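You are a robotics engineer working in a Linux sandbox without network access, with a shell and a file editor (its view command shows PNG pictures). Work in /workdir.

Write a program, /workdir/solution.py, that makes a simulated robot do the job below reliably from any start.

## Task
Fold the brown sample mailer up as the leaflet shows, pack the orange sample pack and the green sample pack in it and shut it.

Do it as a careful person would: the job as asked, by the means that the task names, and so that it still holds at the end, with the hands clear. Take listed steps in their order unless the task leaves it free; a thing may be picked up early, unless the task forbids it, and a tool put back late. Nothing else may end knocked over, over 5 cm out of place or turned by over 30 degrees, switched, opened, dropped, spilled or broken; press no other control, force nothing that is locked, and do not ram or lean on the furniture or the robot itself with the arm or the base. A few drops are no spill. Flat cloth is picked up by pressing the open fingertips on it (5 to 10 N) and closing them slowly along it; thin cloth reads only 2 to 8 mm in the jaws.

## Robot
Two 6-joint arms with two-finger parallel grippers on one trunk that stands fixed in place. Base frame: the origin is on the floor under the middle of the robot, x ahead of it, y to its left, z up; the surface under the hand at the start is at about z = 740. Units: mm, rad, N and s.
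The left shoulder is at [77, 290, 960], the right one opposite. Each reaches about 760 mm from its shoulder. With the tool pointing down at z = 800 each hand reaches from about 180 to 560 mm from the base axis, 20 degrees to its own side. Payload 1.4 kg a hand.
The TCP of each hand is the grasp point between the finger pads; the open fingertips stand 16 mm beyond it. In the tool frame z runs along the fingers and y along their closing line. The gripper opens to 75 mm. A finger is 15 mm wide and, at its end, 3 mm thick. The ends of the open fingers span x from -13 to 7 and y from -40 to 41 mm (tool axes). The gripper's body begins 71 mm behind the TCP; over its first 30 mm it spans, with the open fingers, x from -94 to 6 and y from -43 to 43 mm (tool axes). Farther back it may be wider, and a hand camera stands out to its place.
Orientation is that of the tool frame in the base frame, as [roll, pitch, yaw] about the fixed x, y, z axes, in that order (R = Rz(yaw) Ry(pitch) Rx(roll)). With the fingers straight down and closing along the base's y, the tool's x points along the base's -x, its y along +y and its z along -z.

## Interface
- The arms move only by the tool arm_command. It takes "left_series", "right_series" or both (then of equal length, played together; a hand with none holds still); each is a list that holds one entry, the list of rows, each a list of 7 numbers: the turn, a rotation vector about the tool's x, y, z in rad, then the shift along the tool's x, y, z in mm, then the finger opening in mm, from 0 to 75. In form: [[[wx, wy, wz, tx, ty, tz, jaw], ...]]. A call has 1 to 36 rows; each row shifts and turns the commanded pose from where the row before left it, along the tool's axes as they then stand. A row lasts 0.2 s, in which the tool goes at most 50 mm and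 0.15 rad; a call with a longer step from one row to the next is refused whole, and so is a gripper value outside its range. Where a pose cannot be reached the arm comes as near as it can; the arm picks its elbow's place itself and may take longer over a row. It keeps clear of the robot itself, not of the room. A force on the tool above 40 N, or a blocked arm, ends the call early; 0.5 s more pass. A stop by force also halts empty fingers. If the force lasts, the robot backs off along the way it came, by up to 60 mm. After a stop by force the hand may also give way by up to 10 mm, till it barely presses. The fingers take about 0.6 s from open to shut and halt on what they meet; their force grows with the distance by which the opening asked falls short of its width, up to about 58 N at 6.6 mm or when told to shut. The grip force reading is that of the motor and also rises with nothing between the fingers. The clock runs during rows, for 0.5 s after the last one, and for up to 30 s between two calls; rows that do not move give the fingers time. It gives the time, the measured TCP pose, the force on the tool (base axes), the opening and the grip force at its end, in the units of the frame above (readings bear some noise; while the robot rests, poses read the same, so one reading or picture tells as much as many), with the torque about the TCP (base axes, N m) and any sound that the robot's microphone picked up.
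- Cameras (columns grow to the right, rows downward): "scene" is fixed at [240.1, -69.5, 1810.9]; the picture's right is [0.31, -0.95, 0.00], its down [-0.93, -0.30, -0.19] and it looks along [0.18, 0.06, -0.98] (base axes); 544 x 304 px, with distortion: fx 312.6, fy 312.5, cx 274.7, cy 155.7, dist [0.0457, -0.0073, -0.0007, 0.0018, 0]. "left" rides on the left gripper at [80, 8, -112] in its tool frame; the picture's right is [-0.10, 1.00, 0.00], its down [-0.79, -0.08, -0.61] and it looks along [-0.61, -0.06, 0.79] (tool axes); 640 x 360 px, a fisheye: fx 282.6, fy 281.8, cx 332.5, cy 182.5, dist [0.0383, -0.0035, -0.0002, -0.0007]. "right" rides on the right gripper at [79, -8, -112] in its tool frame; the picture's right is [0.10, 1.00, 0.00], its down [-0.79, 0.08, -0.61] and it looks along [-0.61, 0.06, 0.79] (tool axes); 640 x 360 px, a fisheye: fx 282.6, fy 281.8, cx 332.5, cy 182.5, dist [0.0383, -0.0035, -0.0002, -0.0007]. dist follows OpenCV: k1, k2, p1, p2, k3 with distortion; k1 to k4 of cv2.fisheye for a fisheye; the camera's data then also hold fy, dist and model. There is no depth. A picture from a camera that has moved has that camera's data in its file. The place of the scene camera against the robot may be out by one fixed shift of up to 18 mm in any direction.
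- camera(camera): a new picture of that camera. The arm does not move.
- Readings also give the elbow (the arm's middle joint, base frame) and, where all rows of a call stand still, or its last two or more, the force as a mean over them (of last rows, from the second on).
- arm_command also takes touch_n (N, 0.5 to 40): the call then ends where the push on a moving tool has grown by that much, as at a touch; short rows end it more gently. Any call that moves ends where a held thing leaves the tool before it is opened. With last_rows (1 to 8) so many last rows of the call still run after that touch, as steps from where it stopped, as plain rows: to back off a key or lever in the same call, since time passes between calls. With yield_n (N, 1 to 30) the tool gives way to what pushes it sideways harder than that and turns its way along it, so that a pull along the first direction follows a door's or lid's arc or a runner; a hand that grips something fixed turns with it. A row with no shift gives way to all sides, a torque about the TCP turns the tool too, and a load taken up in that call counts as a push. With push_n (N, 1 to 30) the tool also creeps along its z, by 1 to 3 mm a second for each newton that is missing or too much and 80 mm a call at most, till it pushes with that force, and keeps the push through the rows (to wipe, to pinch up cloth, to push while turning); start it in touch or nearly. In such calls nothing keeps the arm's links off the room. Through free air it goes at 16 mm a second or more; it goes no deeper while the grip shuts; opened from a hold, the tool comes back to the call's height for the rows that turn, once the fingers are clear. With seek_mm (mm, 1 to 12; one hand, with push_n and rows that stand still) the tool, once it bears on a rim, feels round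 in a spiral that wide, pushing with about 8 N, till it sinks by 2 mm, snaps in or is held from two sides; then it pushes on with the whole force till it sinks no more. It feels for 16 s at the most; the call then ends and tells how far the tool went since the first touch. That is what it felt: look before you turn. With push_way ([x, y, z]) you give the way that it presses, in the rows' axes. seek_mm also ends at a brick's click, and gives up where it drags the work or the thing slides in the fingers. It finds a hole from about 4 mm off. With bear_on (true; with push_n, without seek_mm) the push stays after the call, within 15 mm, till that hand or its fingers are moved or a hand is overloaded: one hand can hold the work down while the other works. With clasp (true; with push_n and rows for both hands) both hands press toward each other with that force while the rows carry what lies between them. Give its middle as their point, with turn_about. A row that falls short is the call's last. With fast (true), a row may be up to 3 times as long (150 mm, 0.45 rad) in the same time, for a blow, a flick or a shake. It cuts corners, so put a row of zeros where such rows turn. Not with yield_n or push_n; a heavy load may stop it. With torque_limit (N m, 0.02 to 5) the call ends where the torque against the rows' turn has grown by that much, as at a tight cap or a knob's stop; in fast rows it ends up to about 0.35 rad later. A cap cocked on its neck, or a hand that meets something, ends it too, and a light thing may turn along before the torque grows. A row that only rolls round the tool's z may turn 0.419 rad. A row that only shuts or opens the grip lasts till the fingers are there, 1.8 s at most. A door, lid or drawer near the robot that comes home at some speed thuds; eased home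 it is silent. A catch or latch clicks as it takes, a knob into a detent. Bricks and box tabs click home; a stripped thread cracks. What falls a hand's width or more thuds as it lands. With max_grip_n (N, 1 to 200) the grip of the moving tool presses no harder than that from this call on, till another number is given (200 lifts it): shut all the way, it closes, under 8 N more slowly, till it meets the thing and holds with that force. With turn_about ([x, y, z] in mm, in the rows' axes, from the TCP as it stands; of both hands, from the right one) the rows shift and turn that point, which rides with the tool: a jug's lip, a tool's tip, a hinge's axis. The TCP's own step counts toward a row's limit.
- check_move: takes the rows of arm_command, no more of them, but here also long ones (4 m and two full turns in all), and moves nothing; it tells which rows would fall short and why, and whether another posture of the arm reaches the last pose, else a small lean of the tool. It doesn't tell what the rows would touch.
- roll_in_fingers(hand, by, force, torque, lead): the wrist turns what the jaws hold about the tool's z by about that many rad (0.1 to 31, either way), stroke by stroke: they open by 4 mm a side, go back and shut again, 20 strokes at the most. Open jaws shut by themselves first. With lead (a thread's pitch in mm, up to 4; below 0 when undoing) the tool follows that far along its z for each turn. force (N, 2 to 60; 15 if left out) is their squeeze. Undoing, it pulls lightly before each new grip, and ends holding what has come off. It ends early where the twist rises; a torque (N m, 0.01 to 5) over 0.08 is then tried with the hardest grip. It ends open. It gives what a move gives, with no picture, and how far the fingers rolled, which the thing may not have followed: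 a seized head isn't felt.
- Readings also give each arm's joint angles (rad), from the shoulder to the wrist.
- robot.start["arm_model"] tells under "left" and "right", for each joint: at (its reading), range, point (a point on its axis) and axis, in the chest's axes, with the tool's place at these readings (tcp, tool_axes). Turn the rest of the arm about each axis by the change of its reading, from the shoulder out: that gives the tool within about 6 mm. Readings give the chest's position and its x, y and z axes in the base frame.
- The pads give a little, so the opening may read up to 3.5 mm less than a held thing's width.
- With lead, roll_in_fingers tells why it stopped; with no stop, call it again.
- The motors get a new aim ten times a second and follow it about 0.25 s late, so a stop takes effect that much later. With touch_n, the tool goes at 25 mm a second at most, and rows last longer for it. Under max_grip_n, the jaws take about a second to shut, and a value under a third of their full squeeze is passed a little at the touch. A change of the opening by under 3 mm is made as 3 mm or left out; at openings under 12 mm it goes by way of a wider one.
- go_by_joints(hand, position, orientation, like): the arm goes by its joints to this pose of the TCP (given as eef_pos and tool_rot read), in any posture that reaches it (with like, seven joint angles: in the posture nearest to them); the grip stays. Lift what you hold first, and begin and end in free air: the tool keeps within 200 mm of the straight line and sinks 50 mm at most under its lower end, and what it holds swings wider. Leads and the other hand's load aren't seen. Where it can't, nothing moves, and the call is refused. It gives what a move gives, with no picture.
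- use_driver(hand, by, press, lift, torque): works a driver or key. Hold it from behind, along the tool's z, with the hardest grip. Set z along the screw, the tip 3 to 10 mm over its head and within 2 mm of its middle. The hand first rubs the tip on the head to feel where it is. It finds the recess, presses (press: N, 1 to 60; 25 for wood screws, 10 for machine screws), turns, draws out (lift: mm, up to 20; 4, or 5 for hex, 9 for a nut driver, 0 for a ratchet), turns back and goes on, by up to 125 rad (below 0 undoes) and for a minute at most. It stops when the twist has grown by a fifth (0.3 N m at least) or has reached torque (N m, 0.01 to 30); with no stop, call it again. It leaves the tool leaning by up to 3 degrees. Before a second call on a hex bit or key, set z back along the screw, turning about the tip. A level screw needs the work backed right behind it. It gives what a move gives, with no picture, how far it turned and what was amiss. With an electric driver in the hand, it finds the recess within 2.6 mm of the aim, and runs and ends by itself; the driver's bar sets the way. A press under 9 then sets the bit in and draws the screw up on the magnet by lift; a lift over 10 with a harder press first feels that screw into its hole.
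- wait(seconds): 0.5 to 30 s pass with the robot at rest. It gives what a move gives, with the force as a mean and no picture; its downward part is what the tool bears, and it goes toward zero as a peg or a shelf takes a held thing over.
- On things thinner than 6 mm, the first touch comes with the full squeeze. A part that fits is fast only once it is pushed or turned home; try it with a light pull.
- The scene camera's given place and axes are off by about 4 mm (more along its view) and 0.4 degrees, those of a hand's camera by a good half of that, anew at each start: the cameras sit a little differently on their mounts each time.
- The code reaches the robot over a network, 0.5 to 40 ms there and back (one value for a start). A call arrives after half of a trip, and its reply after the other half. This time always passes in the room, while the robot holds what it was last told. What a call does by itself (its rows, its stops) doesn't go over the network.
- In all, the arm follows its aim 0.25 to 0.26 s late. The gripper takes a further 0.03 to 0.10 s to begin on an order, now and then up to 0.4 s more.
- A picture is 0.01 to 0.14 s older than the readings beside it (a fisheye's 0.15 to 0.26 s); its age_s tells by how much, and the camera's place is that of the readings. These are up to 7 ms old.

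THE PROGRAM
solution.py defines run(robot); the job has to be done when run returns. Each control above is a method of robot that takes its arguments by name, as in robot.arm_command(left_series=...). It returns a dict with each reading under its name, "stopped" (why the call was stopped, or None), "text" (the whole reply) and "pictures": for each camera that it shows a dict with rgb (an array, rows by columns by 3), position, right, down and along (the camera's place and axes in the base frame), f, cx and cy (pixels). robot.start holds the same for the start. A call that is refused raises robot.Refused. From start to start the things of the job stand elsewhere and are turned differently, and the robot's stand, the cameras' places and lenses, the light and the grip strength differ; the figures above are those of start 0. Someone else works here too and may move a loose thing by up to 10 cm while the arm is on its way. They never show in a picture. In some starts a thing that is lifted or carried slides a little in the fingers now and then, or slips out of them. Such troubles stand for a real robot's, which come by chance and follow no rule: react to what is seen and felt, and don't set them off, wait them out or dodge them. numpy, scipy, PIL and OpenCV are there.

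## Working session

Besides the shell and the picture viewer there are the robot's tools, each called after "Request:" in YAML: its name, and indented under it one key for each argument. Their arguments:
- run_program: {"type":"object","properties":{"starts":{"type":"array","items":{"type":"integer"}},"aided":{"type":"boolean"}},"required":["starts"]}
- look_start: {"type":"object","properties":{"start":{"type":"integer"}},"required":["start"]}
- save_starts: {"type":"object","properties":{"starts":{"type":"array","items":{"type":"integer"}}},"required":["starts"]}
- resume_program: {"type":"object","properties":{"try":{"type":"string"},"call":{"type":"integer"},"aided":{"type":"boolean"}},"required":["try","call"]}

Start 0 reads:
time: 0.0
left_eef_pos: [310.3, 124.3, 953.1]
left_tool_rot: [-3.13, 0.003, 3.131]
left_wrist_force: [-0.4, 0.3, -0.6]
left_ft_torque: [0.02, 0.01, 0.0]
left_finger_gap: 75.0
left_grasp_force: 0.1
left_joint angles: [0.536, 0.265, 0.0, 1.63, 1.237, 1.562, 0.525]
left_elbow: [137.1, 253.9, 1215.1]
right_eef_pos: [352.7, -177.6, 952.7]
right_tool_rot: [3.131, 0.004, -3.135]
right_wrist_force: [-0.9, -0.1, -0.1]
right_ft_torque: [0.03, 0.04, -0.02]
right_finger_gap: 75.0
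right_grasp_force: 0.1
right_joint angles: [0.346, 0.328, 0.0, 1.548, 1.258, 1.562, 0.339]
right_elbow: [159.0, -264.1, 1210.0]
chest position: [-0.1, 0.1, 960.0]
chest axes: [[1.0, -0.0002, 0.0], [0.0002, 1.0, 0.0], [0.0, 0.0, 1.0]]
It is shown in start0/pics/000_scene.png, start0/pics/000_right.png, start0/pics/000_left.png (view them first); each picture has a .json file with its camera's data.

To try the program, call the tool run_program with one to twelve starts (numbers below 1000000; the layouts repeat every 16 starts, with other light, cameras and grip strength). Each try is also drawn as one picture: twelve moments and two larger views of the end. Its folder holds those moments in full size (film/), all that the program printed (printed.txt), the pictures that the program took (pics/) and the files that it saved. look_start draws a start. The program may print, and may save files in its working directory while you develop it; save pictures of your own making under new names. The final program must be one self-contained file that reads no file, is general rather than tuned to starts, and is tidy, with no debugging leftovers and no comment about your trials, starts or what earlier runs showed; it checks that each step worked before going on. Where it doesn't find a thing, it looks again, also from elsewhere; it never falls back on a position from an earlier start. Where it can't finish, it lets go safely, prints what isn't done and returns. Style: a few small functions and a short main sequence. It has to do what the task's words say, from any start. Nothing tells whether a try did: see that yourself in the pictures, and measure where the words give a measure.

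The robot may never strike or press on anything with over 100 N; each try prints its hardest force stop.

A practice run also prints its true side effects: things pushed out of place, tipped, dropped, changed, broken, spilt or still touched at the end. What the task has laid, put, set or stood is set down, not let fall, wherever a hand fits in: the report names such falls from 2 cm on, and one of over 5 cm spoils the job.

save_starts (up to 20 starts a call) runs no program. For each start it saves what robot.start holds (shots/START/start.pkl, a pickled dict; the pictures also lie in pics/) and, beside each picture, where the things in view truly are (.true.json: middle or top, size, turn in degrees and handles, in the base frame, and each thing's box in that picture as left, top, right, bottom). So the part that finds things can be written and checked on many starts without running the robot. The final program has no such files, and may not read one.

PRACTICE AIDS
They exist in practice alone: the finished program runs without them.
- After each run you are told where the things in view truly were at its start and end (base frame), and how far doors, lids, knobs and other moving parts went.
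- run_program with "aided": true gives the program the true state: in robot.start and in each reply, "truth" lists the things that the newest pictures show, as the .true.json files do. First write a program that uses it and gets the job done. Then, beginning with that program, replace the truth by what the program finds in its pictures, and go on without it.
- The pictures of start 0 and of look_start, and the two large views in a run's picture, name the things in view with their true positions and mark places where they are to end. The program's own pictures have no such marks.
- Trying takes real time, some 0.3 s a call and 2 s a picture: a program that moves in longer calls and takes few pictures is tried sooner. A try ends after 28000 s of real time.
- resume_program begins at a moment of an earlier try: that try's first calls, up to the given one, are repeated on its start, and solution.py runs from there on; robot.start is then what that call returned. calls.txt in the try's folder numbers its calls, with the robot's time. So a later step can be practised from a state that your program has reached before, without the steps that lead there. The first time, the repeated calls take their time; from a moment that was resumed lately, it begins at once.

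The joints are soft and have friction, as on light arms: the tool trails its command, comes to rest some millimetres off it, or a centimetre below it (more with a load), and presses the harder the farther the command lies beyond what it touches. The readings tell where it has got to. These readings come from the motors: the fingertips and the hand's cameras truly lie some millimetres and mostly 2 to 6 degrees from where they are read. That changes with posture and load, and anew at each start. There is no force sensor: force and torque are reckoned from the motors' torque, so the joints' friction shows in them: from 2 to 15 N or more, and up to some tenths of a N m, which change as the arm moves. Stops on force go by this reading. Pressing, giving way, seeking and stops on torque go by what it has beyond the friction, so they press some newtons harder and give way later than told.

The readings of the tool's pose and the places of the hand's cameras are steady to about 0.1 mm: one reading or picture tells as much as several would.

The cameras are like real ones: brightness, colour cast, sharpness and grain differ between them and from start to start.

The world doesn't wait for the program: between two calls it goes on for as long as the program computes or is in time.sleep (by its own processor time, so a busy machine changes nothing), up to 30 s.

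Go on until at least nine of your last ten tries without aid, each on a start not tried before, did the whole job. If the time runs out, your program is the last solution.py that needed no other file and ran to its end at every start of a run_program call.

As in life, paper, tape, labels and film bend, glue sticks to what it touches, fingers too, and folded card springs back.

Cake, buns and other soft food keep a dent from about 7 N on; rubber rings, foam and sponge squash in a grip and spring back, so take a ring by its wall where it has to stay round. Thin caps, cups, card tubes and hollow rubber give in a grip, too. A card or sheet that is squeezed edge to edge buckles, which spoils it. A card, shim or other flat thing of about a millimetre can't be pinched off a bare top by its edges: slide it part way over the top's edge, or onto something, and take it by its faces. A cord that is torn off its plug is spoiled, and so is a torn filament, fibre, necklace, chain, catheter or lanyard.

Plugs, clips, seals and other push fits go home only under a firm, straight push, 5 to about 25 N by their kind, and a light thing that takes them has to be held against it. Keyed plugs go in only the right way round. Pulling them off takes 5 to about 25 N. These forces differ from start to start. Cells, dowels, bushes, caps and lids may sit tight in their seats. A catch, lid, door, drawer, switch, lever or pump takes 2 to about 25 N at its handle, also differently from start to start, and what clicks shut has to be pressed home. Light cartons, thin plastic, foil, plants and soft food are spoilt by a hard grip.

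```bash
cd /workdir; ls -laR . | head -50; cat start0/pics/*.json; nproc; free -g; python3 -V
```

```text
.:
total 16
drwxr-xr-x  4 agent agent 4096 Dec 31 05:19 .
drwxr-xr-x 22 root  root  4096 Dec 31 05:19 ..
drwxr-xr-x  2 agent agent 4096 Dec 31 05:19 pics
drwxr-xr-x  3 agent agent 4096 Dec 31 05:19 start0

./pics:
total 8
drwxr-xr-x 2 agent agent 4096 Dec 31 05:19 .
drwxr-xr-x 4 agent agent 4096 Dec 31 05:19 ..

./start0:
total 12
drwxr-xr-x 3 agent agent 4096 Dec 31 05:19 .
drwxr-xr-x 4 agent agent 4096 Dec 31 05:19 ..
drwxr-xr-x 2 agent agent 4096 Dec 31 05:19 pics

./start0/pics:
total 900
drwxr-xr-x 2 agent agent   4096 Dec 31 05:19 .
drwxr-xr-x 3 agent agent   4096 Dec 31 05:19 ..
-rw-r--r-- 1 agent agent    274 Jan  1  1970 000_left.json
-rw-r--r-- 1 agent agent 294431 Jan  1  1970 000_left.png
-rw-r--r-- 1 agent agent    275 Jan  1  1970 000_right.json
-rw-r--r-- 1 agent agent 317481 Jan  1  1970 000_right.png
-rw-r--r-- 1 agent agent    273 Jan  1  1970 000_scene.json
-rw-r--r-- 1 agent agent 285559 Jan  1  1970 000_scene.png
{"position": [229.2, 135.3, 1064.7], "right": [0.109, 0.994, -0.0106], "down": [0.7844, -0.0795, 0.6152], "along": [0.6107, -0.0753, -0.7883], "f": 282.6, "cx": 332.5, "cy": 182.5, "fy": 281.8, "dist": [0.0383, -0.0035, -0.0002, -0.0007], "model": "fisheye", "age_s": 0.192}{"position": [272.3, -188.8, 1064.5], "right": [-0.1043, 0.9945, 0.0106], "down": [0.7845, 0.0757, 0.6155], "along": [0.6113, 0.0724, -0.7881], "f": 282.6, "cx": 332.5, "cy": 182.5, "fy": 281.8, "dist": [0.0383, -0.0035, -0.0002, -0.0007], "model": "fisheye", "age_s": 0.237}{"position": [240.1, -69.5, 1810.9], "right": [0.3075, -0.9515, 0.0], "down": [-0.9343, -0.3019, -0.1896], "along": [0.1804, 0.0583, -0.9819], "f": 312.6, "cx": 274.7, "cy": 155.7, "fy": 312.5, "dist":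 [0.0457, -0.0073, -0.0007, 0.0018, 0], "model": "radial", "age_s": 0.1}2
               total        used        free      shared  buff/cache   available
Mem:               3           0           3           0           0           3
Swap:              0           0           0
Python 3.13.15
```

View /workdir/start0/pics/000_scene.png

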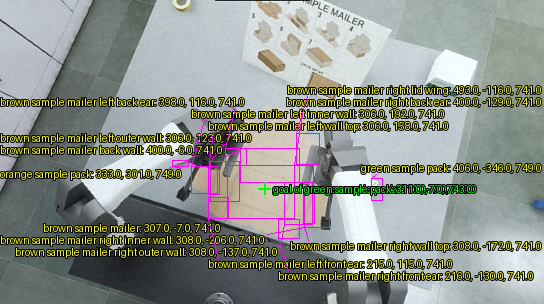

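View /workdir/start0/pics/000_right.png

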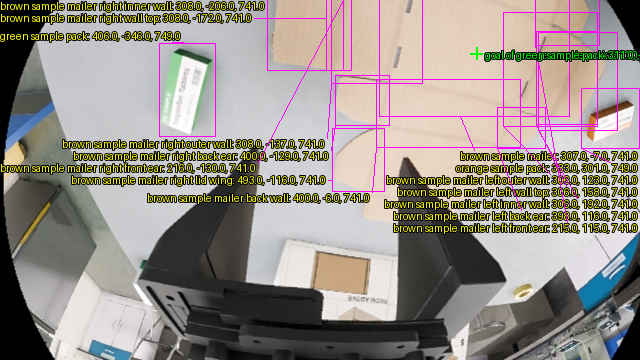

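View /workdir/start0/pics/000_left.png

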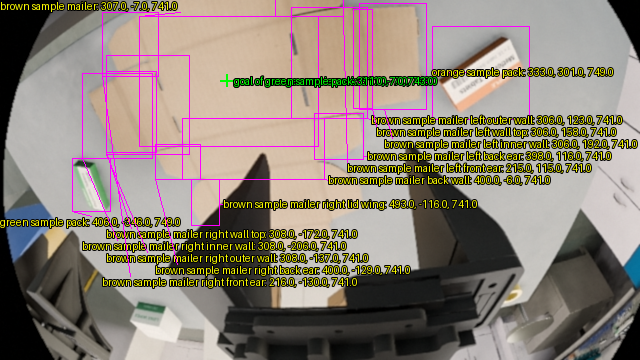

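Request:
save_starts:
  starts: [0,1,2,3,4,5,6,7,8,9,10,11,12,13,14,15]

```text
shots/0: start.pkl, pics/000_scene.true.json, pics/000_right.true.json, pics/000_left.true.json
shots/1: start.pkl, pics/000_scene.true.json, pics/000_right.true.json, pics/000_left.true.json
shots/2: start.pkl, pics/000_scene.true.json, pics/000_right.true.json, pics/000_left.true.json
shots/3: start.pkl, pics/000_scene.true.json, pics/000_right.true.json, pics/000_left.true.json
shots/4: start.pkl, pics/000_scene.true.json, pics/000_right.true.json, pics/000_left.true.json
shots/5: start.pkl, pics/000_scene.true.json, pics/000_right.true.json, pics/000_left.true.json
shots/6: start.pkl, pics/000_scene.true.json, pics/000_right.true.json, pics/000_left.true.json
shots/7: start.pkl, pics/000_scene.true.json, pics/000_right.true.json, pics/000_left.true.json
shots/8: start.pkl, pics/000_scene.true.json, pics/000_right.true.json, pics/000_left.true.json
shots/9: start.pkl, pics/000_scene.true.json, pics/000_right.true.json, pics/000_left.true.json
shots/10: start.pkl, pics/000_scene.true.json, pics/000_right.true.json, pics/000_left.true.json
shots/11: start.pkl, pics/000_scene.true.json, pics/000_right.true.json, pics/000_left.true.json
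shots/12: start.pkl, pics/000_scene.true.json, pics/000_right.true.json, pics/000_left.true.json
shots/13: start.pkl, pics/000_scene.true.json, pics/000_right.true.json, pics/000_left.true.json
shots/14: start.pkl, pics/000_scene.true.json, pics/000_right.true.json, pics/000_left.true.json
shots/15: start.pkl, pics/000_scene.true.json, pics/000_right.true.json, pics/000_left.true.json
```

```bash
cd /workdir; ls shots/0 shots/0/pics; python3 -c "
import json,pickle
for c in ['scene','left','right']:
  d=json.load(open(f'shots/0/pics/000_{c}.true.json'))
  print(c,type(d))
  if isinstance(d,dict):
    for k,v in d.items(): print(k,v)
  else:
    for v in d: print(v)
  if c=='scene': pass
s=pickle.load(open('shots/0/start.pkl','rb'))
for k,v in s.items():
  if k!='pictures': print(k,v)
print({k:(v if k!='rgb' else v.shape) for k,v in s['pictures']['scene'].items()})
"
```

```text
shots/0:
pics
start.pkl

shots/0/pics:
000_left.json
000_left.png
000_left.true.json
000_right.json
000_right.png
000_right.true.json
000_scene.json
000_scene.png
000_scene.true.json
scene <class 'dict'>
time_s 0.0
things [{'name': 'brown sample mailer', 'centre': [307.0, -7.0, 741.0], 'size': [196.0, 123.0, 3.0], 'yaw': -90.0, 'tilt': 0, 'foot_top_z': [740.0, 743.0], 'box': [227, 165, 294, 218]}, {'name': 'orange sample pack', 'centre': [333.0, 301.0, 749.0], 'size': [100.0, 45.0, 19.0], 'yaw': -58.0, 'tilt': 0, 'foot_top_z': [740.0, 759.0], 'box': [172, 160, 188, 166]}, {'name': 'brown sample mailer inside', 'top': [311.0, -7.0, 743.0], 'size': [152.0, 96.0], 'yaw': -90.0}, {'name': 'green sample pack', 'centre': [406.0, -346.0, 749.0], 'size': [100.0, 45.0, 19.0], 'yaw': 161.0, 'tilt': 0, 'foot_top_z': [740.0, 759.0], 'box': [371, 178, 382, 200]}, {'name': 'brown sample mailer left outer wall',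 'centre': [306.0, 123.0, 741.0], 'moves': 'turns', 'axis': [1.0, 0.01, 0.0], 'pivot': [307.0, 91.0, 741.0], 'now': 0.0, 'shut_open': [90.0, 0.0], 'box': [210, 161, 239, 201]}, {'name': 'brown sample mailer left wall top', 'centre': [306.0, 158.0, 741.0], 'moves': 'turns', 'axis': [1.0, 0.01, 0.0], 'pivot': [306.0, 154.0, 741.0], 'now': 0.0, 'shut_open': [90.0, 0.0], 'box': [208, 169, 219, 194]}, {'name': 'brown sample mailer right wall top', 'centre': [308.0, -172.0, 741.0], 'moves': 'turns', 'axis': [-1.0, -0.01, 0.0], 'pivot': [308.0, -168.0, 741.0], 'now': 0.0, 'shut_open': [90.0, 0.0], 'box': [303, 189, 314, 223]}, {'name': 'brown sample mailer right inner wall', 'centre': [308.0, -206.0, 741.0], 'handles': [[308.0, -229.0, 741.0]], 'moves': 'turns', 'axis': [-1.0, -0.01, 0.0], 'pivot': [308.0, -175.0, 741.0], 'now': 0.0, 'shut_open': [90.0, 0.0], 'box': [304, 189, 329, 227]}, {'name': 'brown sample mailer right outer wall', 'centre': [308.0, -137.0, 741.0], 'moves': 'turns', 'axis': [-1.0, -0.01, 0.0], 'pivot': [308.0, -105.0, 741.0], 'now': 0.0, 'shut_open': [90.0, 0.0], 'box': [284, 182, 312, 224]}, {'name': 'brown sample mailer left inner wall', 'centre': [306.0, 192.0, 741.0], 'handles': [[306.0, 216.0, 741.0]], 'moves': 'turns', 'axis': [1.0, 0.01, 0.0], 'pivot': [306.0, 161.0, 741.0], 'now': 0.0, 'shut_open': [90.0, 0.0], 'box': [191, 166, 217, 193]}, {'name': 'brown sample mailer right back ear', 'centre': [400.0, -129.0, 741.0], 'handles': [[396.0, -151.0, 741.0]], 'moves': 'turns', 'axis': [-1.0, -0.01, 0.0], 'pivot': [401.0, -101.0, 741.0], 'now': 0.0, 'shut_open': [90.0, 0.0], 'box': [294, 165, 313, 186]}, {'name': 'brown sample mailer left back ear', 'centre': [398.0, 116.0, 741.0], 'handles': [[394.0, 138.0, 741.0]], 'moves': 'turns', 'axis': [1.0, 0.01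, 0.0], 'pivot': [400.0, 89.0, 741.0], 'now': 0.0, 'shut_open': [90.0, 0.0], 'box': [225, 148, 246, 165]}, {'name': 'brown sample mailer left front ear', 'centre': [215.0, 115.0, 741.0], 'handles': [[219.0, 137.0, 741.0]], 'moves': 'turns', 'axis': [1.0, 0.01, 0.0], 'pivot': [213.0, 88.0, 741.0], 'now': -0.0, 'shut_open': [90.0, 0.0], 'box': [208, 197, 228, 218]}, {'name': 'brown sample mailer right front ear', 'centre': [216.0, -130.0, 741.0], 'handles': [[220.0, -152.0, 741.0]], 'moves': 'turns', 'axis': [-1.0, -0.01, 0.0], 'pivot': [214.0, -102.0, 741.0], 'now': -0.0, 'shut_open': [90.0, 0.0], 'box': [278, 219, 299, 238]}, {'name': 'brown sample mailer right lid wing', 'centre': [493.0, -116.0, 741.0], 'handles': [[506.0, -139.0, 741.0]], 'moves': 'turns', 'axis': [-1.0, -0.01, 0.0], 'pivot': [490.0, -93.0, 741.0], 'now': 0.0, 'shut_open': [90.0, 0.0], 'box': [296, 133, 319, 164]}, {'name': 'brown sample mailer back wall', 'centre': [400.0, -6.0, 741.0], 'moves': 'turns', 'axis': [0.01, -1.0, 0.0], 'pivot': [369.0, -6.0, 741.0], 'now': -0.0, 'shut_open': [90.0, 0.0], 'box': [240, 148, 299, 182]}]
left <class 'dict'>
time_s 0.0
things [{'name': 'brown sample mailer', 'centre': [307.0, -7.0, 741.0], 'size': [196.0, 123.0, 3.0], 'yaw': -90.0, 'tilt': 0, 'foot_top_z': [740.0, 743.0], 'box': [139, 16, 318, 146]}, {'name': 'orange sample pack', 'centre': [333.0, 301.0, 749.0], 'size': [100.0, 45.0, 19.0], 'yaw': -58.0, 'tilt': 0, 'foot_top_z': [740.0, 759.0], 'box': [432, 26, 529, 119]}, {'name': 'brown sample mailer inside', 'top': [311.0, -7.0, 743.0], 'size': [152.0, 96.0], 'yaw': -90.0}, {'name': 'green sample pack', 'centre': [406.0, -346.0, 749.0], 'size': [100.0, 45.0, 19.0], 'yaw': 161.0, 'tilt': 0, 'foot_top_z': [740.0, 759.0], 'box': [72, 158, 110, 211]}, {'name':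 'brown sample mailer left outer wall', 'centre': [306.0, 123.0, 741.0], 'moves': 'turns', 'axis': [1.0, 0.01, 0.0], 'pivot': [307.0, 91.0, 741.0], 'now': 0.0, 'shut_open': [90.0, 0.0], 'box': [291, 7, 367, 118]}, {'name': 'brown sample mailer left wall top', 'centre': [306.0, 158.0, 741.0], 'moves': 'turns', 'axis': [1.0, 0.01, 0.0], 'pivot': [306.0, 154.0, 741.0], 'now': 0.0, 'shut_open': [90.0, 0.0], 'box': [353, 9, 372, 108]}, {'name': 'brown sample mailer right wall top', 'centre': [308.0, -172.0, 741.0], 'moves': 'turns', 'axis': [-1.0, -0.01, 0.0], 'pivot': [308.0, -168.0, 741.0], 'now': 0.0, 'shut_open': [90.0, 0.0], 'box': [106, 71, 156, 152]}, {'name': 'brown sample mailer right inner wall', 'centre': [308.0, -206.0, 741.0], 'handles': [[308.0, -229.0, 741.0]], 'moves': 'turns', 'axis': [-1.0, -0.01, 0.0], 'pivot': [308.0, -175.0, 741.0], 'now': 0.0, 'shut_open': [90.0, 0.0], 'box': [82, 73, 152, 158]}, {'name': 'brown sample mailer right outer wall', 'centre': [308.0, -137.0, 741.0], 'moves': 'turns', 'axis': [-1.0, -0.01, 0.0], 'pivot': [308.0, -105.0, 741.0], 'now': 0.0, 'shut_open': [90.0, 0.0], 'box': [106, 55, 189, 154]}, {'name': 'brown sample mailer left inner wall', 'centre': [306.0, 192.0, 741.0], 'handles': [[306.0, 216.0, 741.0]], 'moves': 'turns', 'axis': [1.0, 0.01, 0.0], 'pivot': [306.0, 161.0, 741.0], 'now': 0.0, 'shut_open': [90.0, 0.0], 'box': [359, 3, 426, 109]}, {'name': 'brown sample mailer right back ear', 'centre': [400.0, -129.0, 741.0], 'handles': [[396.0, -151.0, 741.0]], 'moves': 'turns', 'axis': [-1.0, -0.01, 0.0], 'pivot': [401.0, -101.0, 741.0], 'now': 0.0, 'shut_open': [90.0, 0.0], 'box': [155, 144, 200, 179]}, {'name': 'brown sample mailer left back ear', 'centre': [398.0, 116.0, 741.0], 'handles': [[394.0, 138.0, 741.0]], 'moves':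 'turns', 'axis': [1.0, 0.01, 0.0], 'pivot': [400.0, 89.0, 741.0], 'now': 0.0, 'shut_open': [90.0, 0.0], 'box': [314, 113, 363, 159]}, {'name': 'brown sample mailer left front ear', 'centre': [215.0, 115.0, 741.0], 'handles': [[219.0, 137.0, 741.0]], 'moves': 'turns', 'axis': [1.0, 0.01, 0.0], 'pivot': [213.0, 88.0, 741.0], 'now': -0.0, 'shut_open': [90.0, 0.0], 'box': [275, -40, 343, 16]}, {'name': 'brown sample mailer right front ear', 'centre': [216.0, -130.0, 741.0], 'handles': [[220.0, -152.0, 741.0]], 'moves': 'turns', 'axis': [-1.0, -0.01, 0.0], 'pivot': [214.0, -102.0, 741.0], 'now': -0.0, 'shut_open': [90.0, 0.0], 'box': [102, 12, 158, 76]}, {'name': 'brown sample mailer right lid wing', 'centre': [493.0, -116.0, 741.0], 'handles': [[506.0, -139.0, 741.0]], 'moves': 'turns', 'axis': [-1.0, -0.01, 0.0], 'pivot': [490.0, -93.0, 741.0], 'now': 0.0, 'shut_open': [90.0, 0.0], 'box': [191, 179, 219, 225]}, {'name': 'brown sample mailer back wall', 'centre': [400.0, -6.0, 741.0], 'moves': 'turns', 'axis': [0.01, -1.0, 0.0], 'pivot': [369.0, -6.0, 741.0], 'now': -0.0, 'shut_open': [90.0, 0.0], 'box': [182, 118, 324, 179]}]
right <class 'dict'>
time_s 0.0
things [{'name': 'brown sample mailer', 'centre': [307.0, -7.0, 741.0], 'size': [196.0, 123.0, 3.0], 'yaw': -90.0, 'tilt': 0, 'foot_top_z': [740.0, 743.0], 'box': [379, -30, 569, 116]}, {'name': 'orange sample pack', 'centre': [333.0, 301.0, 749.0], 'size': [100.0, 45.0, 19.0], 'yaw': -58.0, 'tilt': 0, 'foot_top_z': [740.0, 759.0], 'box': [581, 88, 639, 148]}, {'name': 'brown sample mailer inside', 'top': [311.0, -7.0, 743.0], 'size': [152.0, 96.0], 'yaw': -90.0}, {'name': 'green sample pack', 'centre': [406.0, -346.0, 749.0], 'size': [100.0, 45.0, 19.0], 'yaw': 161.0, 'tilt': 0, 'foot_top_z': [740.0, 759.0], 'box': [159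, 43, 215, 136]}, {'name': 'brown sample mailer left outer wall', 'centre': [306.0, 123.0, 741.0], 'moves': 'turns', 'axis': [1.0, 0.01, 0.0], 'pivot': [307.0, 91.0, 741.0], 'now': 0.0, 'shut_open': [90.0, 0.0], 'box': [503, 12, 597, 126]}, {'name': 'brown sample mailer left wall top', 'centre': [306.0, 158.0, 741.0], 'moves': 'turns', 'axis': [1.0, 0.01, 0.0], 'pivot': [306.0, 154.0, 741.0], 'now': 0.0, 'shut_open': [90.0, 0.0], 'box': [536, 31, 597, 124]}, {'name': 'brown sample mailer right wall top', 'centre': [308.0, -172.0, 741.0], 'moves': 'turns', 'axis': [-1.0, -0.01, 0.0], 'pivot': [308.0, -168.0, 741.0], 'now': 0.0, 'shut_open': [90.0, 0.0], 'box': [326, -36, 351, 70]}, {'name': 'brown sample mailer right inner wall', 'centre': [308.0, -206.0, 741.0], 'handles': [[308.0, -229.0, 741.0]], 'moves': 'turns', 'axis': [-1.0, -0.01, 0.0], 'pivot': [308.0, -175.0, 741.0], 'now': 0.0, 'shut_open': [90.0, 0.0], 'box': [267, -41, 343, 70]}, {'name': 'brown sample mailer right outer wall', 'centre': [308.0, -137.0, 741.0], 'moves': 'turns', 'axis': [-1.0, -0.01, 0.0], 'pivot': [308.0, -105.0, 741.0], 'now': 0.0, 'shut_open': [90.0, 0.0], 'box': [331, -40, 422, 83]}, {'name': 'brown sample mailer left inner wall', 'centre': [306.0, 192.0, 741.0], 'handles': [[306.0, 216.0, 741.0]], 'moves': 'turns', 'axis': [1.0, 0.01, 0.0], 'pivot': [306.0, 161.0, 741.0], 'now': 0.0, 'shut_open': [90.0, 0.0], 'box': [538, 32, 617, 130]}, {'name': 'brown sample mailer right back ear', 'centre': [400.0, -129.0, 741.0], 'handles': [[396.0, -151.0, 741.0]], 'moves': 'turns', 'axis': [-1.0, -0.01, 0.0], 'pivot': [401.0, -101.0, 741.0], 'now': 0.0, 'shut_open': [90.0, 0.0], 'box': [335, 75, 389, 125]}, {'name': 'brown sample mailer left back ear', 'centre': [398.0, 116.0, 741.0], 'handles': [[394.0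, 138.0, 741.0]], 'moves': 'turns', 'axis': [1.0, 0.01, 0.0], 'pivot': [400.0, 89.0, 741.0], 'now': 0.0, 'shut_open': [90.0, 0.0], 'box': [497, 107, 545, 148]}, {'name': 'brown sample mailer left front ear', 'centre': [215.0, 115.0, 741.0], 'handles': [[219.0, 137.0, 741.0]], 'moves': 'turns', 'axis': [1.0, 0.01, 0.0], 'pivot': [213.0, 88.0, 741.0], 'now': -0.0, 'shut_open': [90.0, 0.0], 'box': [535, -29, 599, 45]}, {'name': 'brown sample mailer right front ear', 'centre': [216.0, -130.0, 741.0], 'handles': [[220.0, -152.0, 741.0]], 'moves': 'turns', 'axis': [-1.0, -0.01, 0.0], 'pivot': [214.0, -102.0, 741.0], 'now': -0.0, 'shut_open': [90.0, 0.0], 'box': [356, -88, 437, -25]}, {'name': 'brown sample mailer right lid wing', 'centre': [493.0, -116.0, 741.0], 'handles': [[506.0, -139.0, 741.0]], 'moves': 'turns', 'axis': [-1.0, -0.01, 0.0], 'pivot': [490.0, -93.0, 741.0], 'now': 0.0, 'shut_open': [90.0, 0.0], 'box': [332, 128, 384, 191]}, {'name': 'brown sample mailer back wall', 'centre': [400.0, -6.0, 741.0], 'moves': 'turns', 'axis': [0.01, -1.0, 0.0], 'pivot': [369.0, -6.0, 741.0], 'now': -0.0, 'shut_open': [90.0, 0.0], 'box': [376, 79, 520, 147]}]
stopped None
text time: 0.0
left_eef_pos: [310.3, 124.3, 953.1]
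left_tool_rot: [-3.13, 0.003, 3.131]
left_wrist_force: [-0.4, 0.3, -0.6]
left_ft_torque: [0.02, 0.01, 0.0]
left_finger_gap: 75.0
left_grasp_force: 0.1
left_joint angles: [0.536, 0.265, 0.0, 1.63, 1.237, 1.562, 0.525]
left_elbow: [137.1, 253.9, 1215.1]
right_eef_pos: [352.7, -177.6, 952.7]
right_tool_rot: [3.131, 0.004, -3.135]
right_wrist_force: [-0.9, -0.1, -0.1]
right_ft_torque: [0.03, 0.04, -0.02]
right_finger_gap: 75.0
right_grasp_force: 0.1
right_joint angles: [0.346, 0.328, 0.0, 1.548, 1.258, 1.562, 0.339]
right_elbow: [159.0, -264.1, 1210.0]
chest position: [-0.1, 0.1, 960.0]
chest axes: [[1.0, -0.0002, 0.0], [0.0002, 1.0, 0.0], [0.0, 0.0, 1.0]]
time 0.0
left_eef_pos [310.3, 124.3, 953.1]
left_tool_rot [-3.13, 0.003, 3.131]
left_wrist_force [-0.4, 0.3, -0.6]
left_ft_torque [0.02, 0.01, 0.0]
left_finger_gap 75.0
left_grasp_force 0.1
left_joint angles [0.536, 0.265, 0.0, 1.63, 1.237, 1.562, 0.525]
left_elbow [137.1, 253.9, 1215.1]
right_eef_pos [352.7, -177.6, 952.7]
right_tool_rot [3.131, 0.004, -3.135]
right_wrist_force [-0.9, -0.1, -0.1]
right_ft_torque [0.03, 0.04, -0.02]
right_finger_gap 75.0
right_grasp_force 0.1
right_joint angles [0.346, 0.328, 0.0, 1.548, 1.258, 1.562, 0.339]
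right_elbow [159.0, -264.1, 1210.0]
chest position [-0.1, 0.1, 960.0]
chest axes [[1.0, -0.0002, 0.0], [0.0002, 1.0, 0.0], [0.0, 0.0, 1.0]]
arm_model {'left': {'at': [0.53547, 0.26581, 0.0, 1.62961, 1.23761, 1.56242, 0.52482], 'range': [[-2.58309, 3.01942], [-1.53589, 2.05949], [0.0, 0.0], [0.03491, 3.05433], [-1.53589, 1.53589], [0.03491, 3.10669], [-2.05949, 2.05949]], 'point': [[60.0, 300.0, -40.9], [77.2, 289.8, 0.0], [77.2, 289.8, 0.0], [136.8, 254.4, 254.7], [353.0, 126.1, 233.4], [387.5, 105.7, 159.7], [353.7, 125.4, 124.1]], 'axis': [[0.0, 0.0, -1.0], [0.5103, 0.86, 0.0], [0.0, 0.0, 0.0], [0.5103, 0.86, 0.0], [0.5103, 0.86, 0.0], [0.86, -0.5103, 0.0085], [-0.003, 0.0116, 0.9999]], 'slides': [False, False, False, False, False, False, False], 'tcp': [310.1, 124.4, -7.0], 'tool_axes': [[-0.9999, 0.0108, -0.0031], [0.0108, 0.9999, -0.0115], [0.003, -0.0116, -0.9999]]}, 'right': {'at': [0.3454, 0.3283, 0.0, 1.54881, 1.25803, 1.56224, 0.33807], 'range': [[-2.58309, 3.01942], [-1.53589, 2.05949], [0.0, 0.0], [0.03491, 3.05433], [-1.53589, 1.53589], [0.03491, 3.10669], [-2.05949, 2.05949]], 'point': [[60.0, -300.0, -40.9], [78.8, -293.2, 0.0], [78.8, -293.2, 0.0], [158.9, -264.4, 249.9], [395.7, -179.2, 233.2], [433.4, -165.7, 159.5], [396.3, -178.7, 123.9]], 'axis': [[0.0, 0.0, 1.0], [-0.3386, 0.9409, 0.0], [0.0, 0.0, 0.0], [-0.3386, 0.9409, 0.0], [-0.3386, 0.9409, 0.0], [-0.9409, -0.3386, -0.0065], [0.0032, 0.0103, -0.9999]], 'slides': [False, False, False, False, False, False, False], 'tcp': [352.7, -177.6, -7.2], 'tool_axes': [[-1.0, -0.0073, -0.0033], [-0.0074, 0.9999, 0.0103], [0.0032, 0.0103, -0.9999]]}}
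{'position': array([ 240.1,  -69.5, 1810.9]), 'right': array([ 0.3075, -0.9515,  0.    ]), 'down': array([-0.9343, -0.3019, -0.1896]), 'along': array([ 0.1804,  0.0583, -0.9819]), 'f': 312.6, 'cx': 274.7, 'cy': 155.7, 'fy': 312.5, 'dist': array([ 0.0457, -0.0073, -0.0007,  0.0018,  0.    ]), 'model': 'radial', 'age_s': 0.1, 'rgb': (304, 544, 3)}
```

```bash
cd /workdir; mkdir -p v; python3 -c "
import json,pickle,numpy as np,cv2
ims=[]
for i in range(16):
  s=pickle.load(open(f'shots/{i}/start.pkl','rb'))
  ims.append(s['pictures']['scene']['rgb'][:,:,::-1])
  d=json.load(open(f'shots/{i}/pics/000_scene.true.json'))
  T={}
  for c in ['scene','left','right']:
    for t in json.load(open(f'shots/{i}/pics/000_{c}.true.json'))['things']: T[t['name']]=t
  print(i,[(n.split()[0],T[n]['centre'],T[n]['size'],T[n]['yaw']) for n in ['brown sample mailer','orange sample pack','green sample pack'] if n in T], s['pictures']['scene']['position'], s['chest position'], [n for n in T if 'sample' not in n])
cv2.imwrite('v/a.png',np.vstack([np.hstack(ims[r*3:r*3+3]) for r in range(4)]))
s=pickle.load(open(f'shots/0/start.pkl','rb'))
cv2.imwrite('v/b.png',cv2.resize(ims[0],None,fx=3,fy=3,interpolation=cv2.INTER_CUBIC))
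"
```

```text
0 [('brown', [307.0, -7.0, 741.0], [196.0, 123.0, 3.0], -90.0), ('orange', [333.0, 301.0, 749.0], [100.0, 45.0, 19.0], -58.0), ('green', [406.0, -346.0, 749.0], [100.0, 45.0, 19.0], 161.0)] [ 240.1  -69.5 1810.9] [-0.1, 0.1, 960.0] []
1 [('brown', [429.0, 80.0, 741.0], [196.0, 123.0, 3.0], -55.0), ('orange', [452.0, 429.0, 749.0], [100.0, 45.0, 19.0], 130.0), ('green', [472.0, -198.0, 749.0], [100.0, 45.0, 19.0], 24.0)] [ 265.9 -174.9 1790.5] [-0.1, -0.0, 960.0] []
2 [('brown', [274.0, -6.0, 741.0], [196.0, 123.0, 3.0], -81.0), ('orange', [301.0, 367.0, 749.0], [100.0, 45.0, 19.0], -69.0), ('green', [369.0, -250.0, 749.0], [100.0, 45.0, 19.0], -146.0)] [  29.9   62.1 1743.7] [-0.0, 0.0, 960.2] []
3 [('brown', [327.0, 114.0, 741.0], [196.0, 123.0, 3.0], -60.0), ('orange', [319.0, 405.0, 749.0], [100.0, 45.0, 19.0], -79.0), ('green', [425.0, -227.0, 749.0], [100.0, 45.0, 19.0], 4.0)] [  13.6  -11.8 2121.5] [0.0, -0.1, 959.9] []
4 [('brown', [332.0, -63.0, 741.0], [196.0, 123.0, 3.0], -107.0), ('orange', [383.0, 291.0, 749.0], [100.0, 45.0, 19.0], 150.0), ('green', [399.0, -352.0, 749.0], [100.0, 45.0, 19.0], 117.0)] [ 289.4 -149.8 1758.7] [0.0, 0.0, 960.1] []
5 [('brown', [268.0, -54.0, 741.0], [196.0, 123.0, 3.0], -109.0), ('orange', [359.0, 372.0, 749.0], [100.0, 45.0, 19.0], 47.0), ('green', [264.0, -337.0, 749.0], [100.0, 45.0, 19.0], -18.0)] [  72.9 -196.9 1766.5] [0.1, -0.0, 959.8] []
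6 [('brown', [453.0, -95.0, 741.0], [196.0, 123.0, 3.0], -147.0), ('orange', [387.0, 337.0, 749.0], [100.0, 45.0, 19.0], 98.0), ('green', [380.0, -372.0, 749.0], [100.0, 45.0, 19.0], 84.0)] [ 125.8 -183.3 2176.2] [-0.1, -0.0, 959.9] []
7 [('brown', [289.0, 22.0, 741.0], [196.0, 123.0, 3.0], -72.0), ('orange', [337.0, 409.0, 749.0], [100.0, 45.0, 19.0], 54.0), ('green', [360.0, -331.0, 749.0], [100.0, 45.0, 19.0], -131.0)] [ 236.8  -37.8 1852.5] [-0.1, -0.1, 960.1] []
8 [('brown', [374.0, 146.0, 741.0], [196.0, 123.0, 3.0], -128.0), ('orange', [479.0, 496.0, 749.0], [100.0, 45.0, 19.0], 142.0), ('green', [417.0, -227.0, 749.0], [100.0, 45.0, 19.0], -145.0)] [  12.8 -126.2 2127.8] [0.1, -0.1, 959.8] []
9 [('brown', [432.0, -1.0, 741.0], [196.0, 123.0, 3.0], -107.0), ('orange', [491.0, 312.0, 749.0], [100.0, 45.0, 19.0], 59.0), ('green', [498.0, -291.0, 749.0], [100.0, 45.0, 19.0], 67.0)] [ 404.1 -796.2 1536.9] [0.0, 0.3, 960.1] []
10 [('brown', [390.0, 101.0, 741.0], [196.0, 123.0, 3.0], -78.0), ('orange', [412.0, 478.0, 749.0], [100.0, 45.0, 19.0], 130.0), ('green', [466.0, -183.0, 749.0], [100.0, 45.0, 19.0], 16.0)] [ 198.3  -70.3 1765.7] [-0.1, 0.1, 960.0] []
11 [('brown', [399.0, 15.0, 741.0], [196.0, 123.0, 3.0], -73.0), ('orange', [562.0, 434.0, 749.0], [100.0, 45.0, 19.0], 109.0), ('green', [445.0, -364.0, 749.0], [100.0, 45.0, 19.0], -105.0)] [  92.1  -88.6 2111.6] [-0.0, -0.0, 960.2] []
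12 [('brown', [395.0, 174.0, 741.0], [196.0, 123.0, 3.0], -104.0), ('orange', [400.0, 529.0, 749.0], [100.0, 45.0, 19.0], -176.0), ('green', [424.0, -245.0, 749.0], [100.0, 45.0, 19.0], 32.0)] [ 237.1 -182.2 1861.3] [-0.2, 0.0, 959.9] []
13 [('brown', [425.0, 74.0, 741.0], [196.0, 123.0, 3.0], -127.0), ('orange', [496.0, 451.0, 749.0], [100.0, 45.0, 19.0], 141.0), ('green', [478.0, -289.0, 749.0], [100.0, 45.0, 19.0], 107.0)] [ 343.4  194.8 1866.1] [-0.0, 0.1, 959.9] []
14 [('brown', [376.0, -46.0, 741.0], [196.0, 123.0, 3.0], -94.0), ('orange', [389.0, 332.0, 749.0], [100.0, 45.0, 19.0], -132.0), ('green', [453.0, -280.0, 749.0], [100.0, 45.0, 19.0], -113.0)] [ 326.3 -208.2 1805.1] [-0.0, -0.1, 960.0] []
15 [('brown', [391.0, 93.0, 741.0], [196.0, 123.0, 3.0], -108.0), ('orange', [458.0, 483.0, 749.0], [100.0, 45.0, 19.0], 11.0), ('green', [363.0, -279.0, 749.0], [100.0, 45.0, 19.0], 155.0)] [ 201.3  430.4 2129.5] [0.0, 0.1, 960.1] []
```

View /workdir/v/a.png

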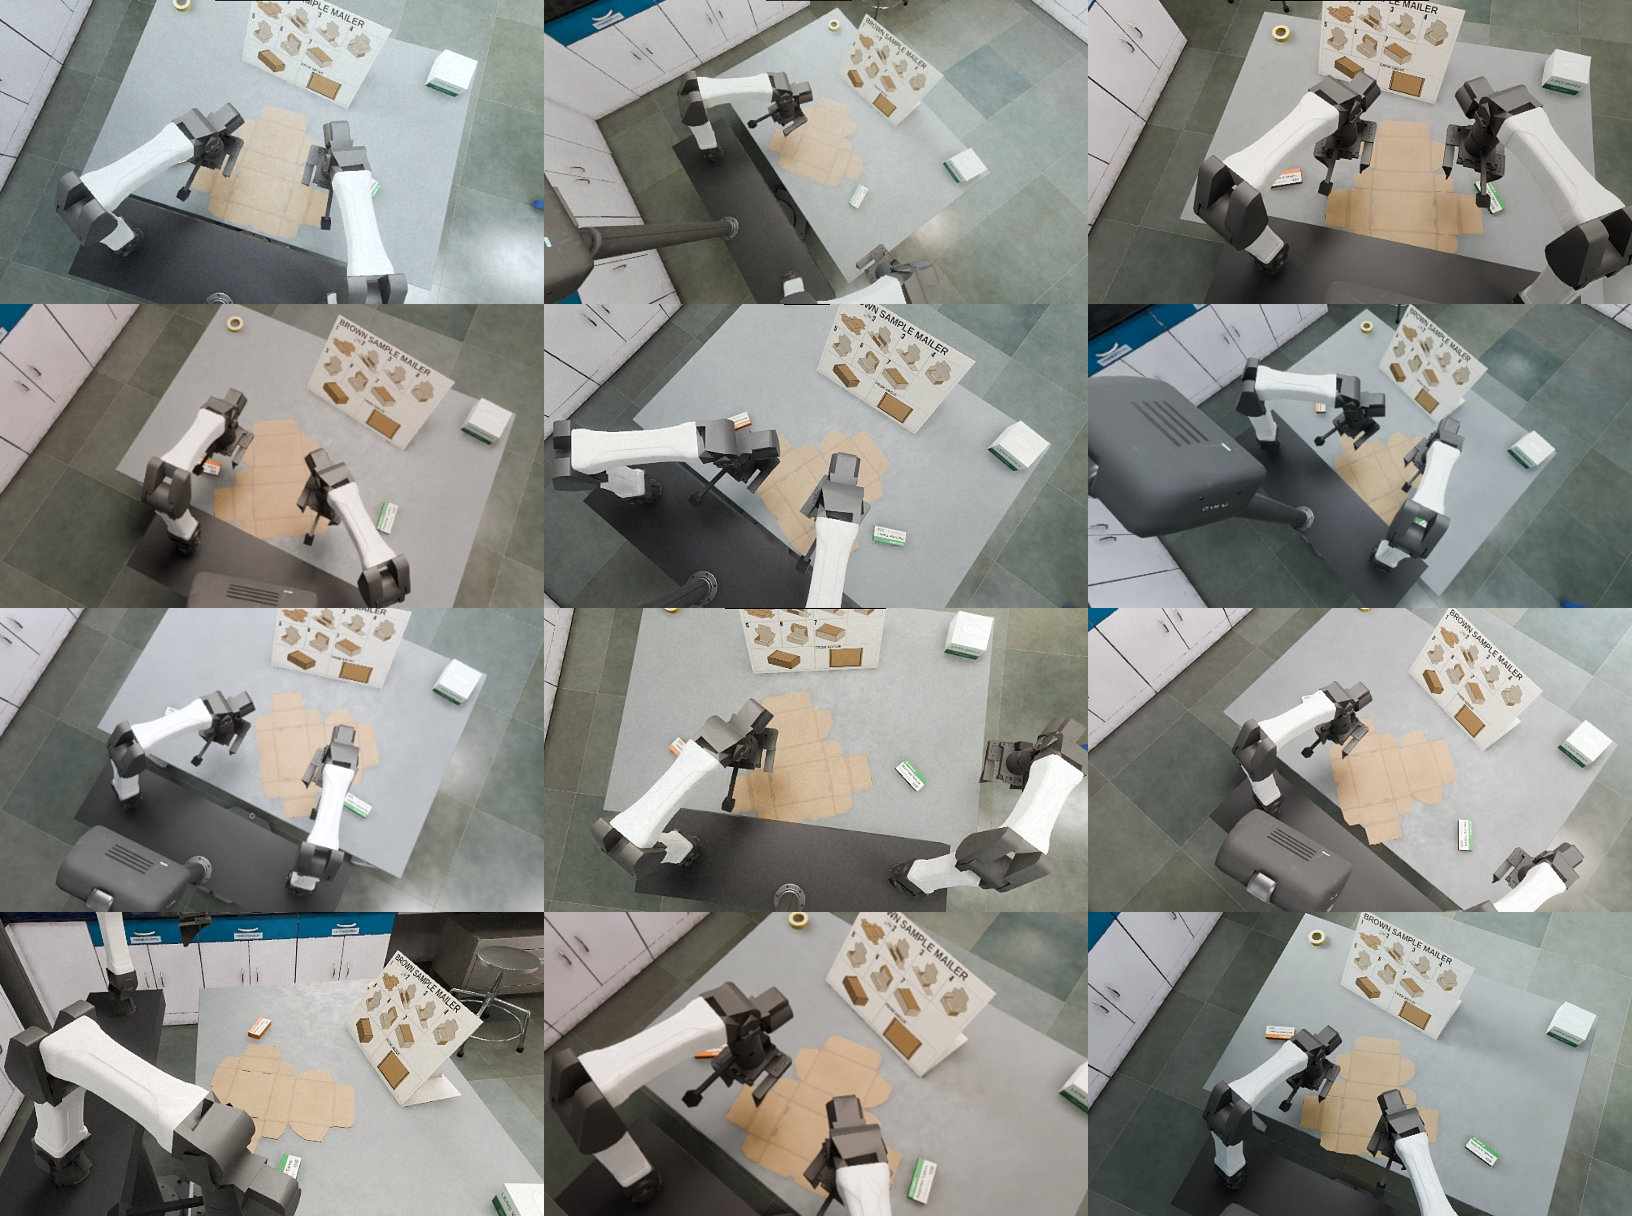

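View /workdir/v/b.png

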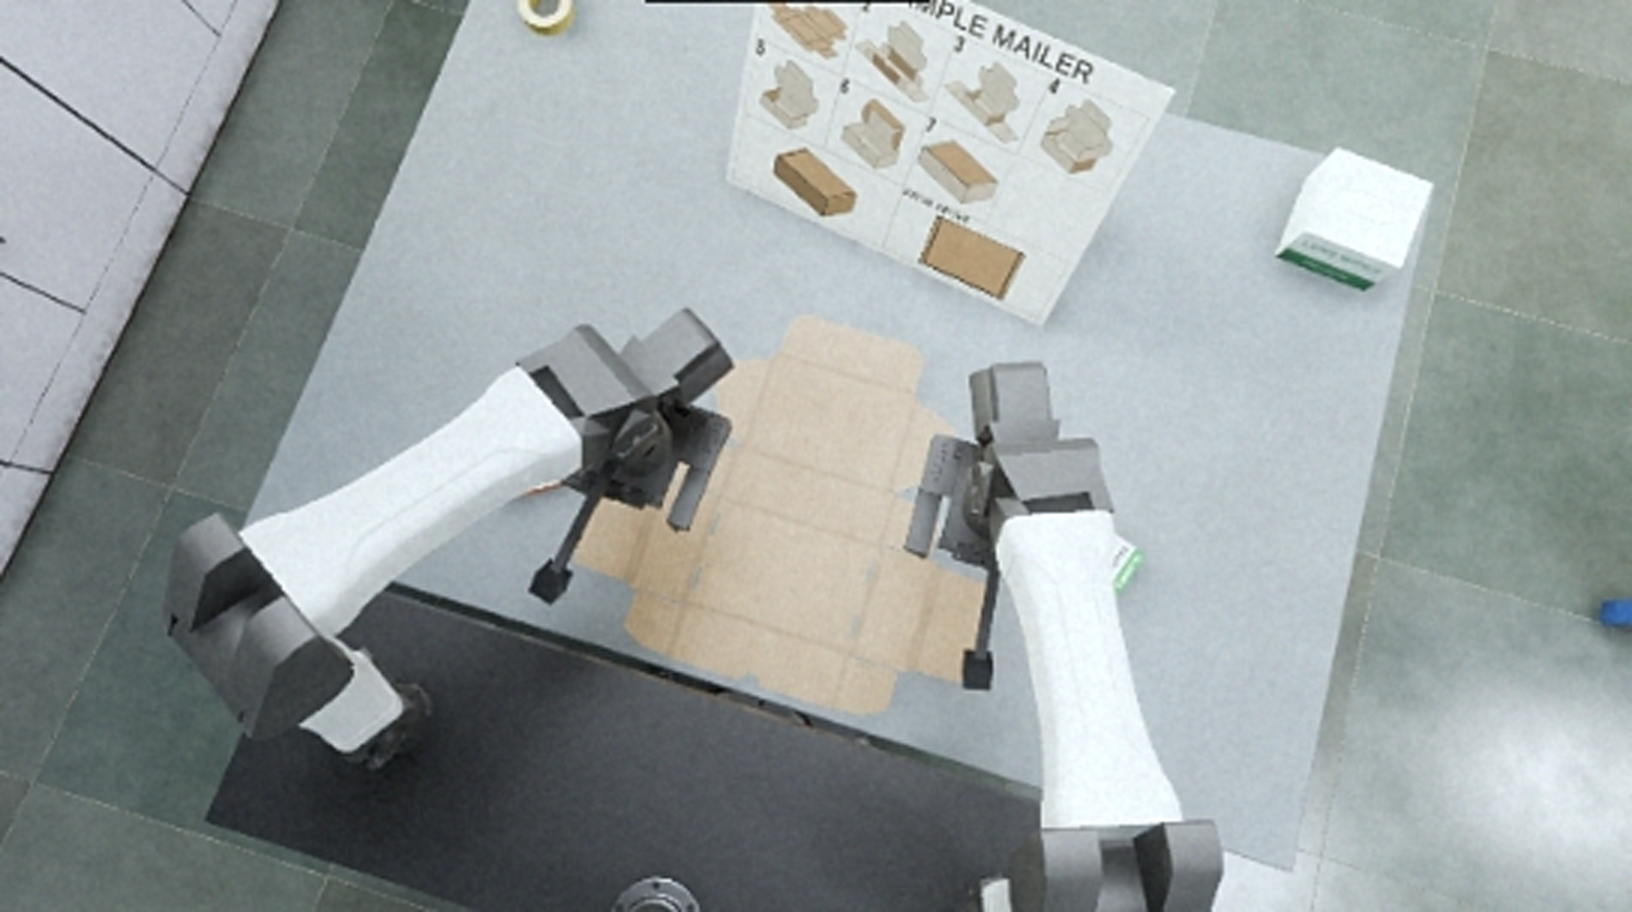

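```bash
cd /workdir; mkdir -p dev; cat > dev/base0.py <<'EOF'
import numpy as np, cv2, pickle, json
from scipy.spatial.transform import Rotation as Rot
def rpy(v): return Rot.from_euler('xyz', v).as_matrix()
def rv(v): return Rot.from_rotvec(v).as_matrix()
DOWN = np.diag([-1.,1,-1])
def Rz(a): return rv([0,0,np.radians(a)])
def Ry(a): return rv([0,np.radians(a),0])
def Rx(a): return rv([np.radians(a),0,0])
class Bot:
    def __init__(s, robot):
        s.r=robot; s.last=robot.start
        s.cmd={h:[np.array(s.last[h+'_eef_pos'],float), rpy(s.last[h+'_tool_rot']), s.last[h+'_finger_gap']] for h in ('left','right')}
    def move(s, goals, step=40, **kw):
        n=1
        for h,(p,R,j) in goals.items():
            p0,R0,_=s.cmd[h]
            n=max(n,int(np.ceil(np.linalg.norm(np.array(p)-p0)/step)),int(np.ceil(Rot.from_matrix(R0.T@R).magnitude()/0.13)))
        args={}
        for h,(p,R,j) in goals.items():
            p0,R0,_=s.cmd[h]; w=Rot.from_matrix(R0.T@R).as_rotvec()/n; d=(np.array(p)-p0)/n
            rows=[];Rc=R0
            for i in range(n):
                rows.append([*map(float,w),*map(float,Rc.T@d),float(j)]); Rc=Rc@rv(w)
            args[h+'_series']=[rows]; s.cmd[h]=[np.array(p,float),R,j]
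        s.last=s.r.arm_command(**args,**kw)
        return s.last
EOF
cat dev/base0.py > solution.py; cat >> solution.py <<'EOF'
def run(robot):
    b=Bot(robot)
    print([m for m in dir(robot) if not m.startswith('_')])
    print(robot.start.keys())
    for t in robot.start['truth']: print(t)
    r=b.move({'left':([300,400,1000],DOWN,75),'right':([300,-400,1000],DOWN,75)})
    print(r['text']); print(r.keys(), r['pictures'].keys())
    r=robot.camera(camera='scene'); print(r['text'], r.keys())
    for t in r['truth']: print(t)
    for p,R in [([480,-30,900],DOWN),([380,-10,950],Ry(30)@DOWN),([250,-10,850],Ry(35)@DOWN),([560,-40,950],Ry(-10)@DOWN),([640,-40,930],Ry(-10)@DOWN),([680,-40,980],Ry(-20)@DOWN),([700,-110,960],Ry(-25)@DOWN),([690,20,960],Ry(-25)@DOWN)]:
        r=b.move({'right':(p,R,75)}); print(p, r['right_eef_pos'], r['right_tool_rot'], r['stopped'])
        r=robot.camera(camera='right')
    r=b.move({'right':([400,-400,1000],DOWN,75)})
EOF
```

```text
(no output)
```

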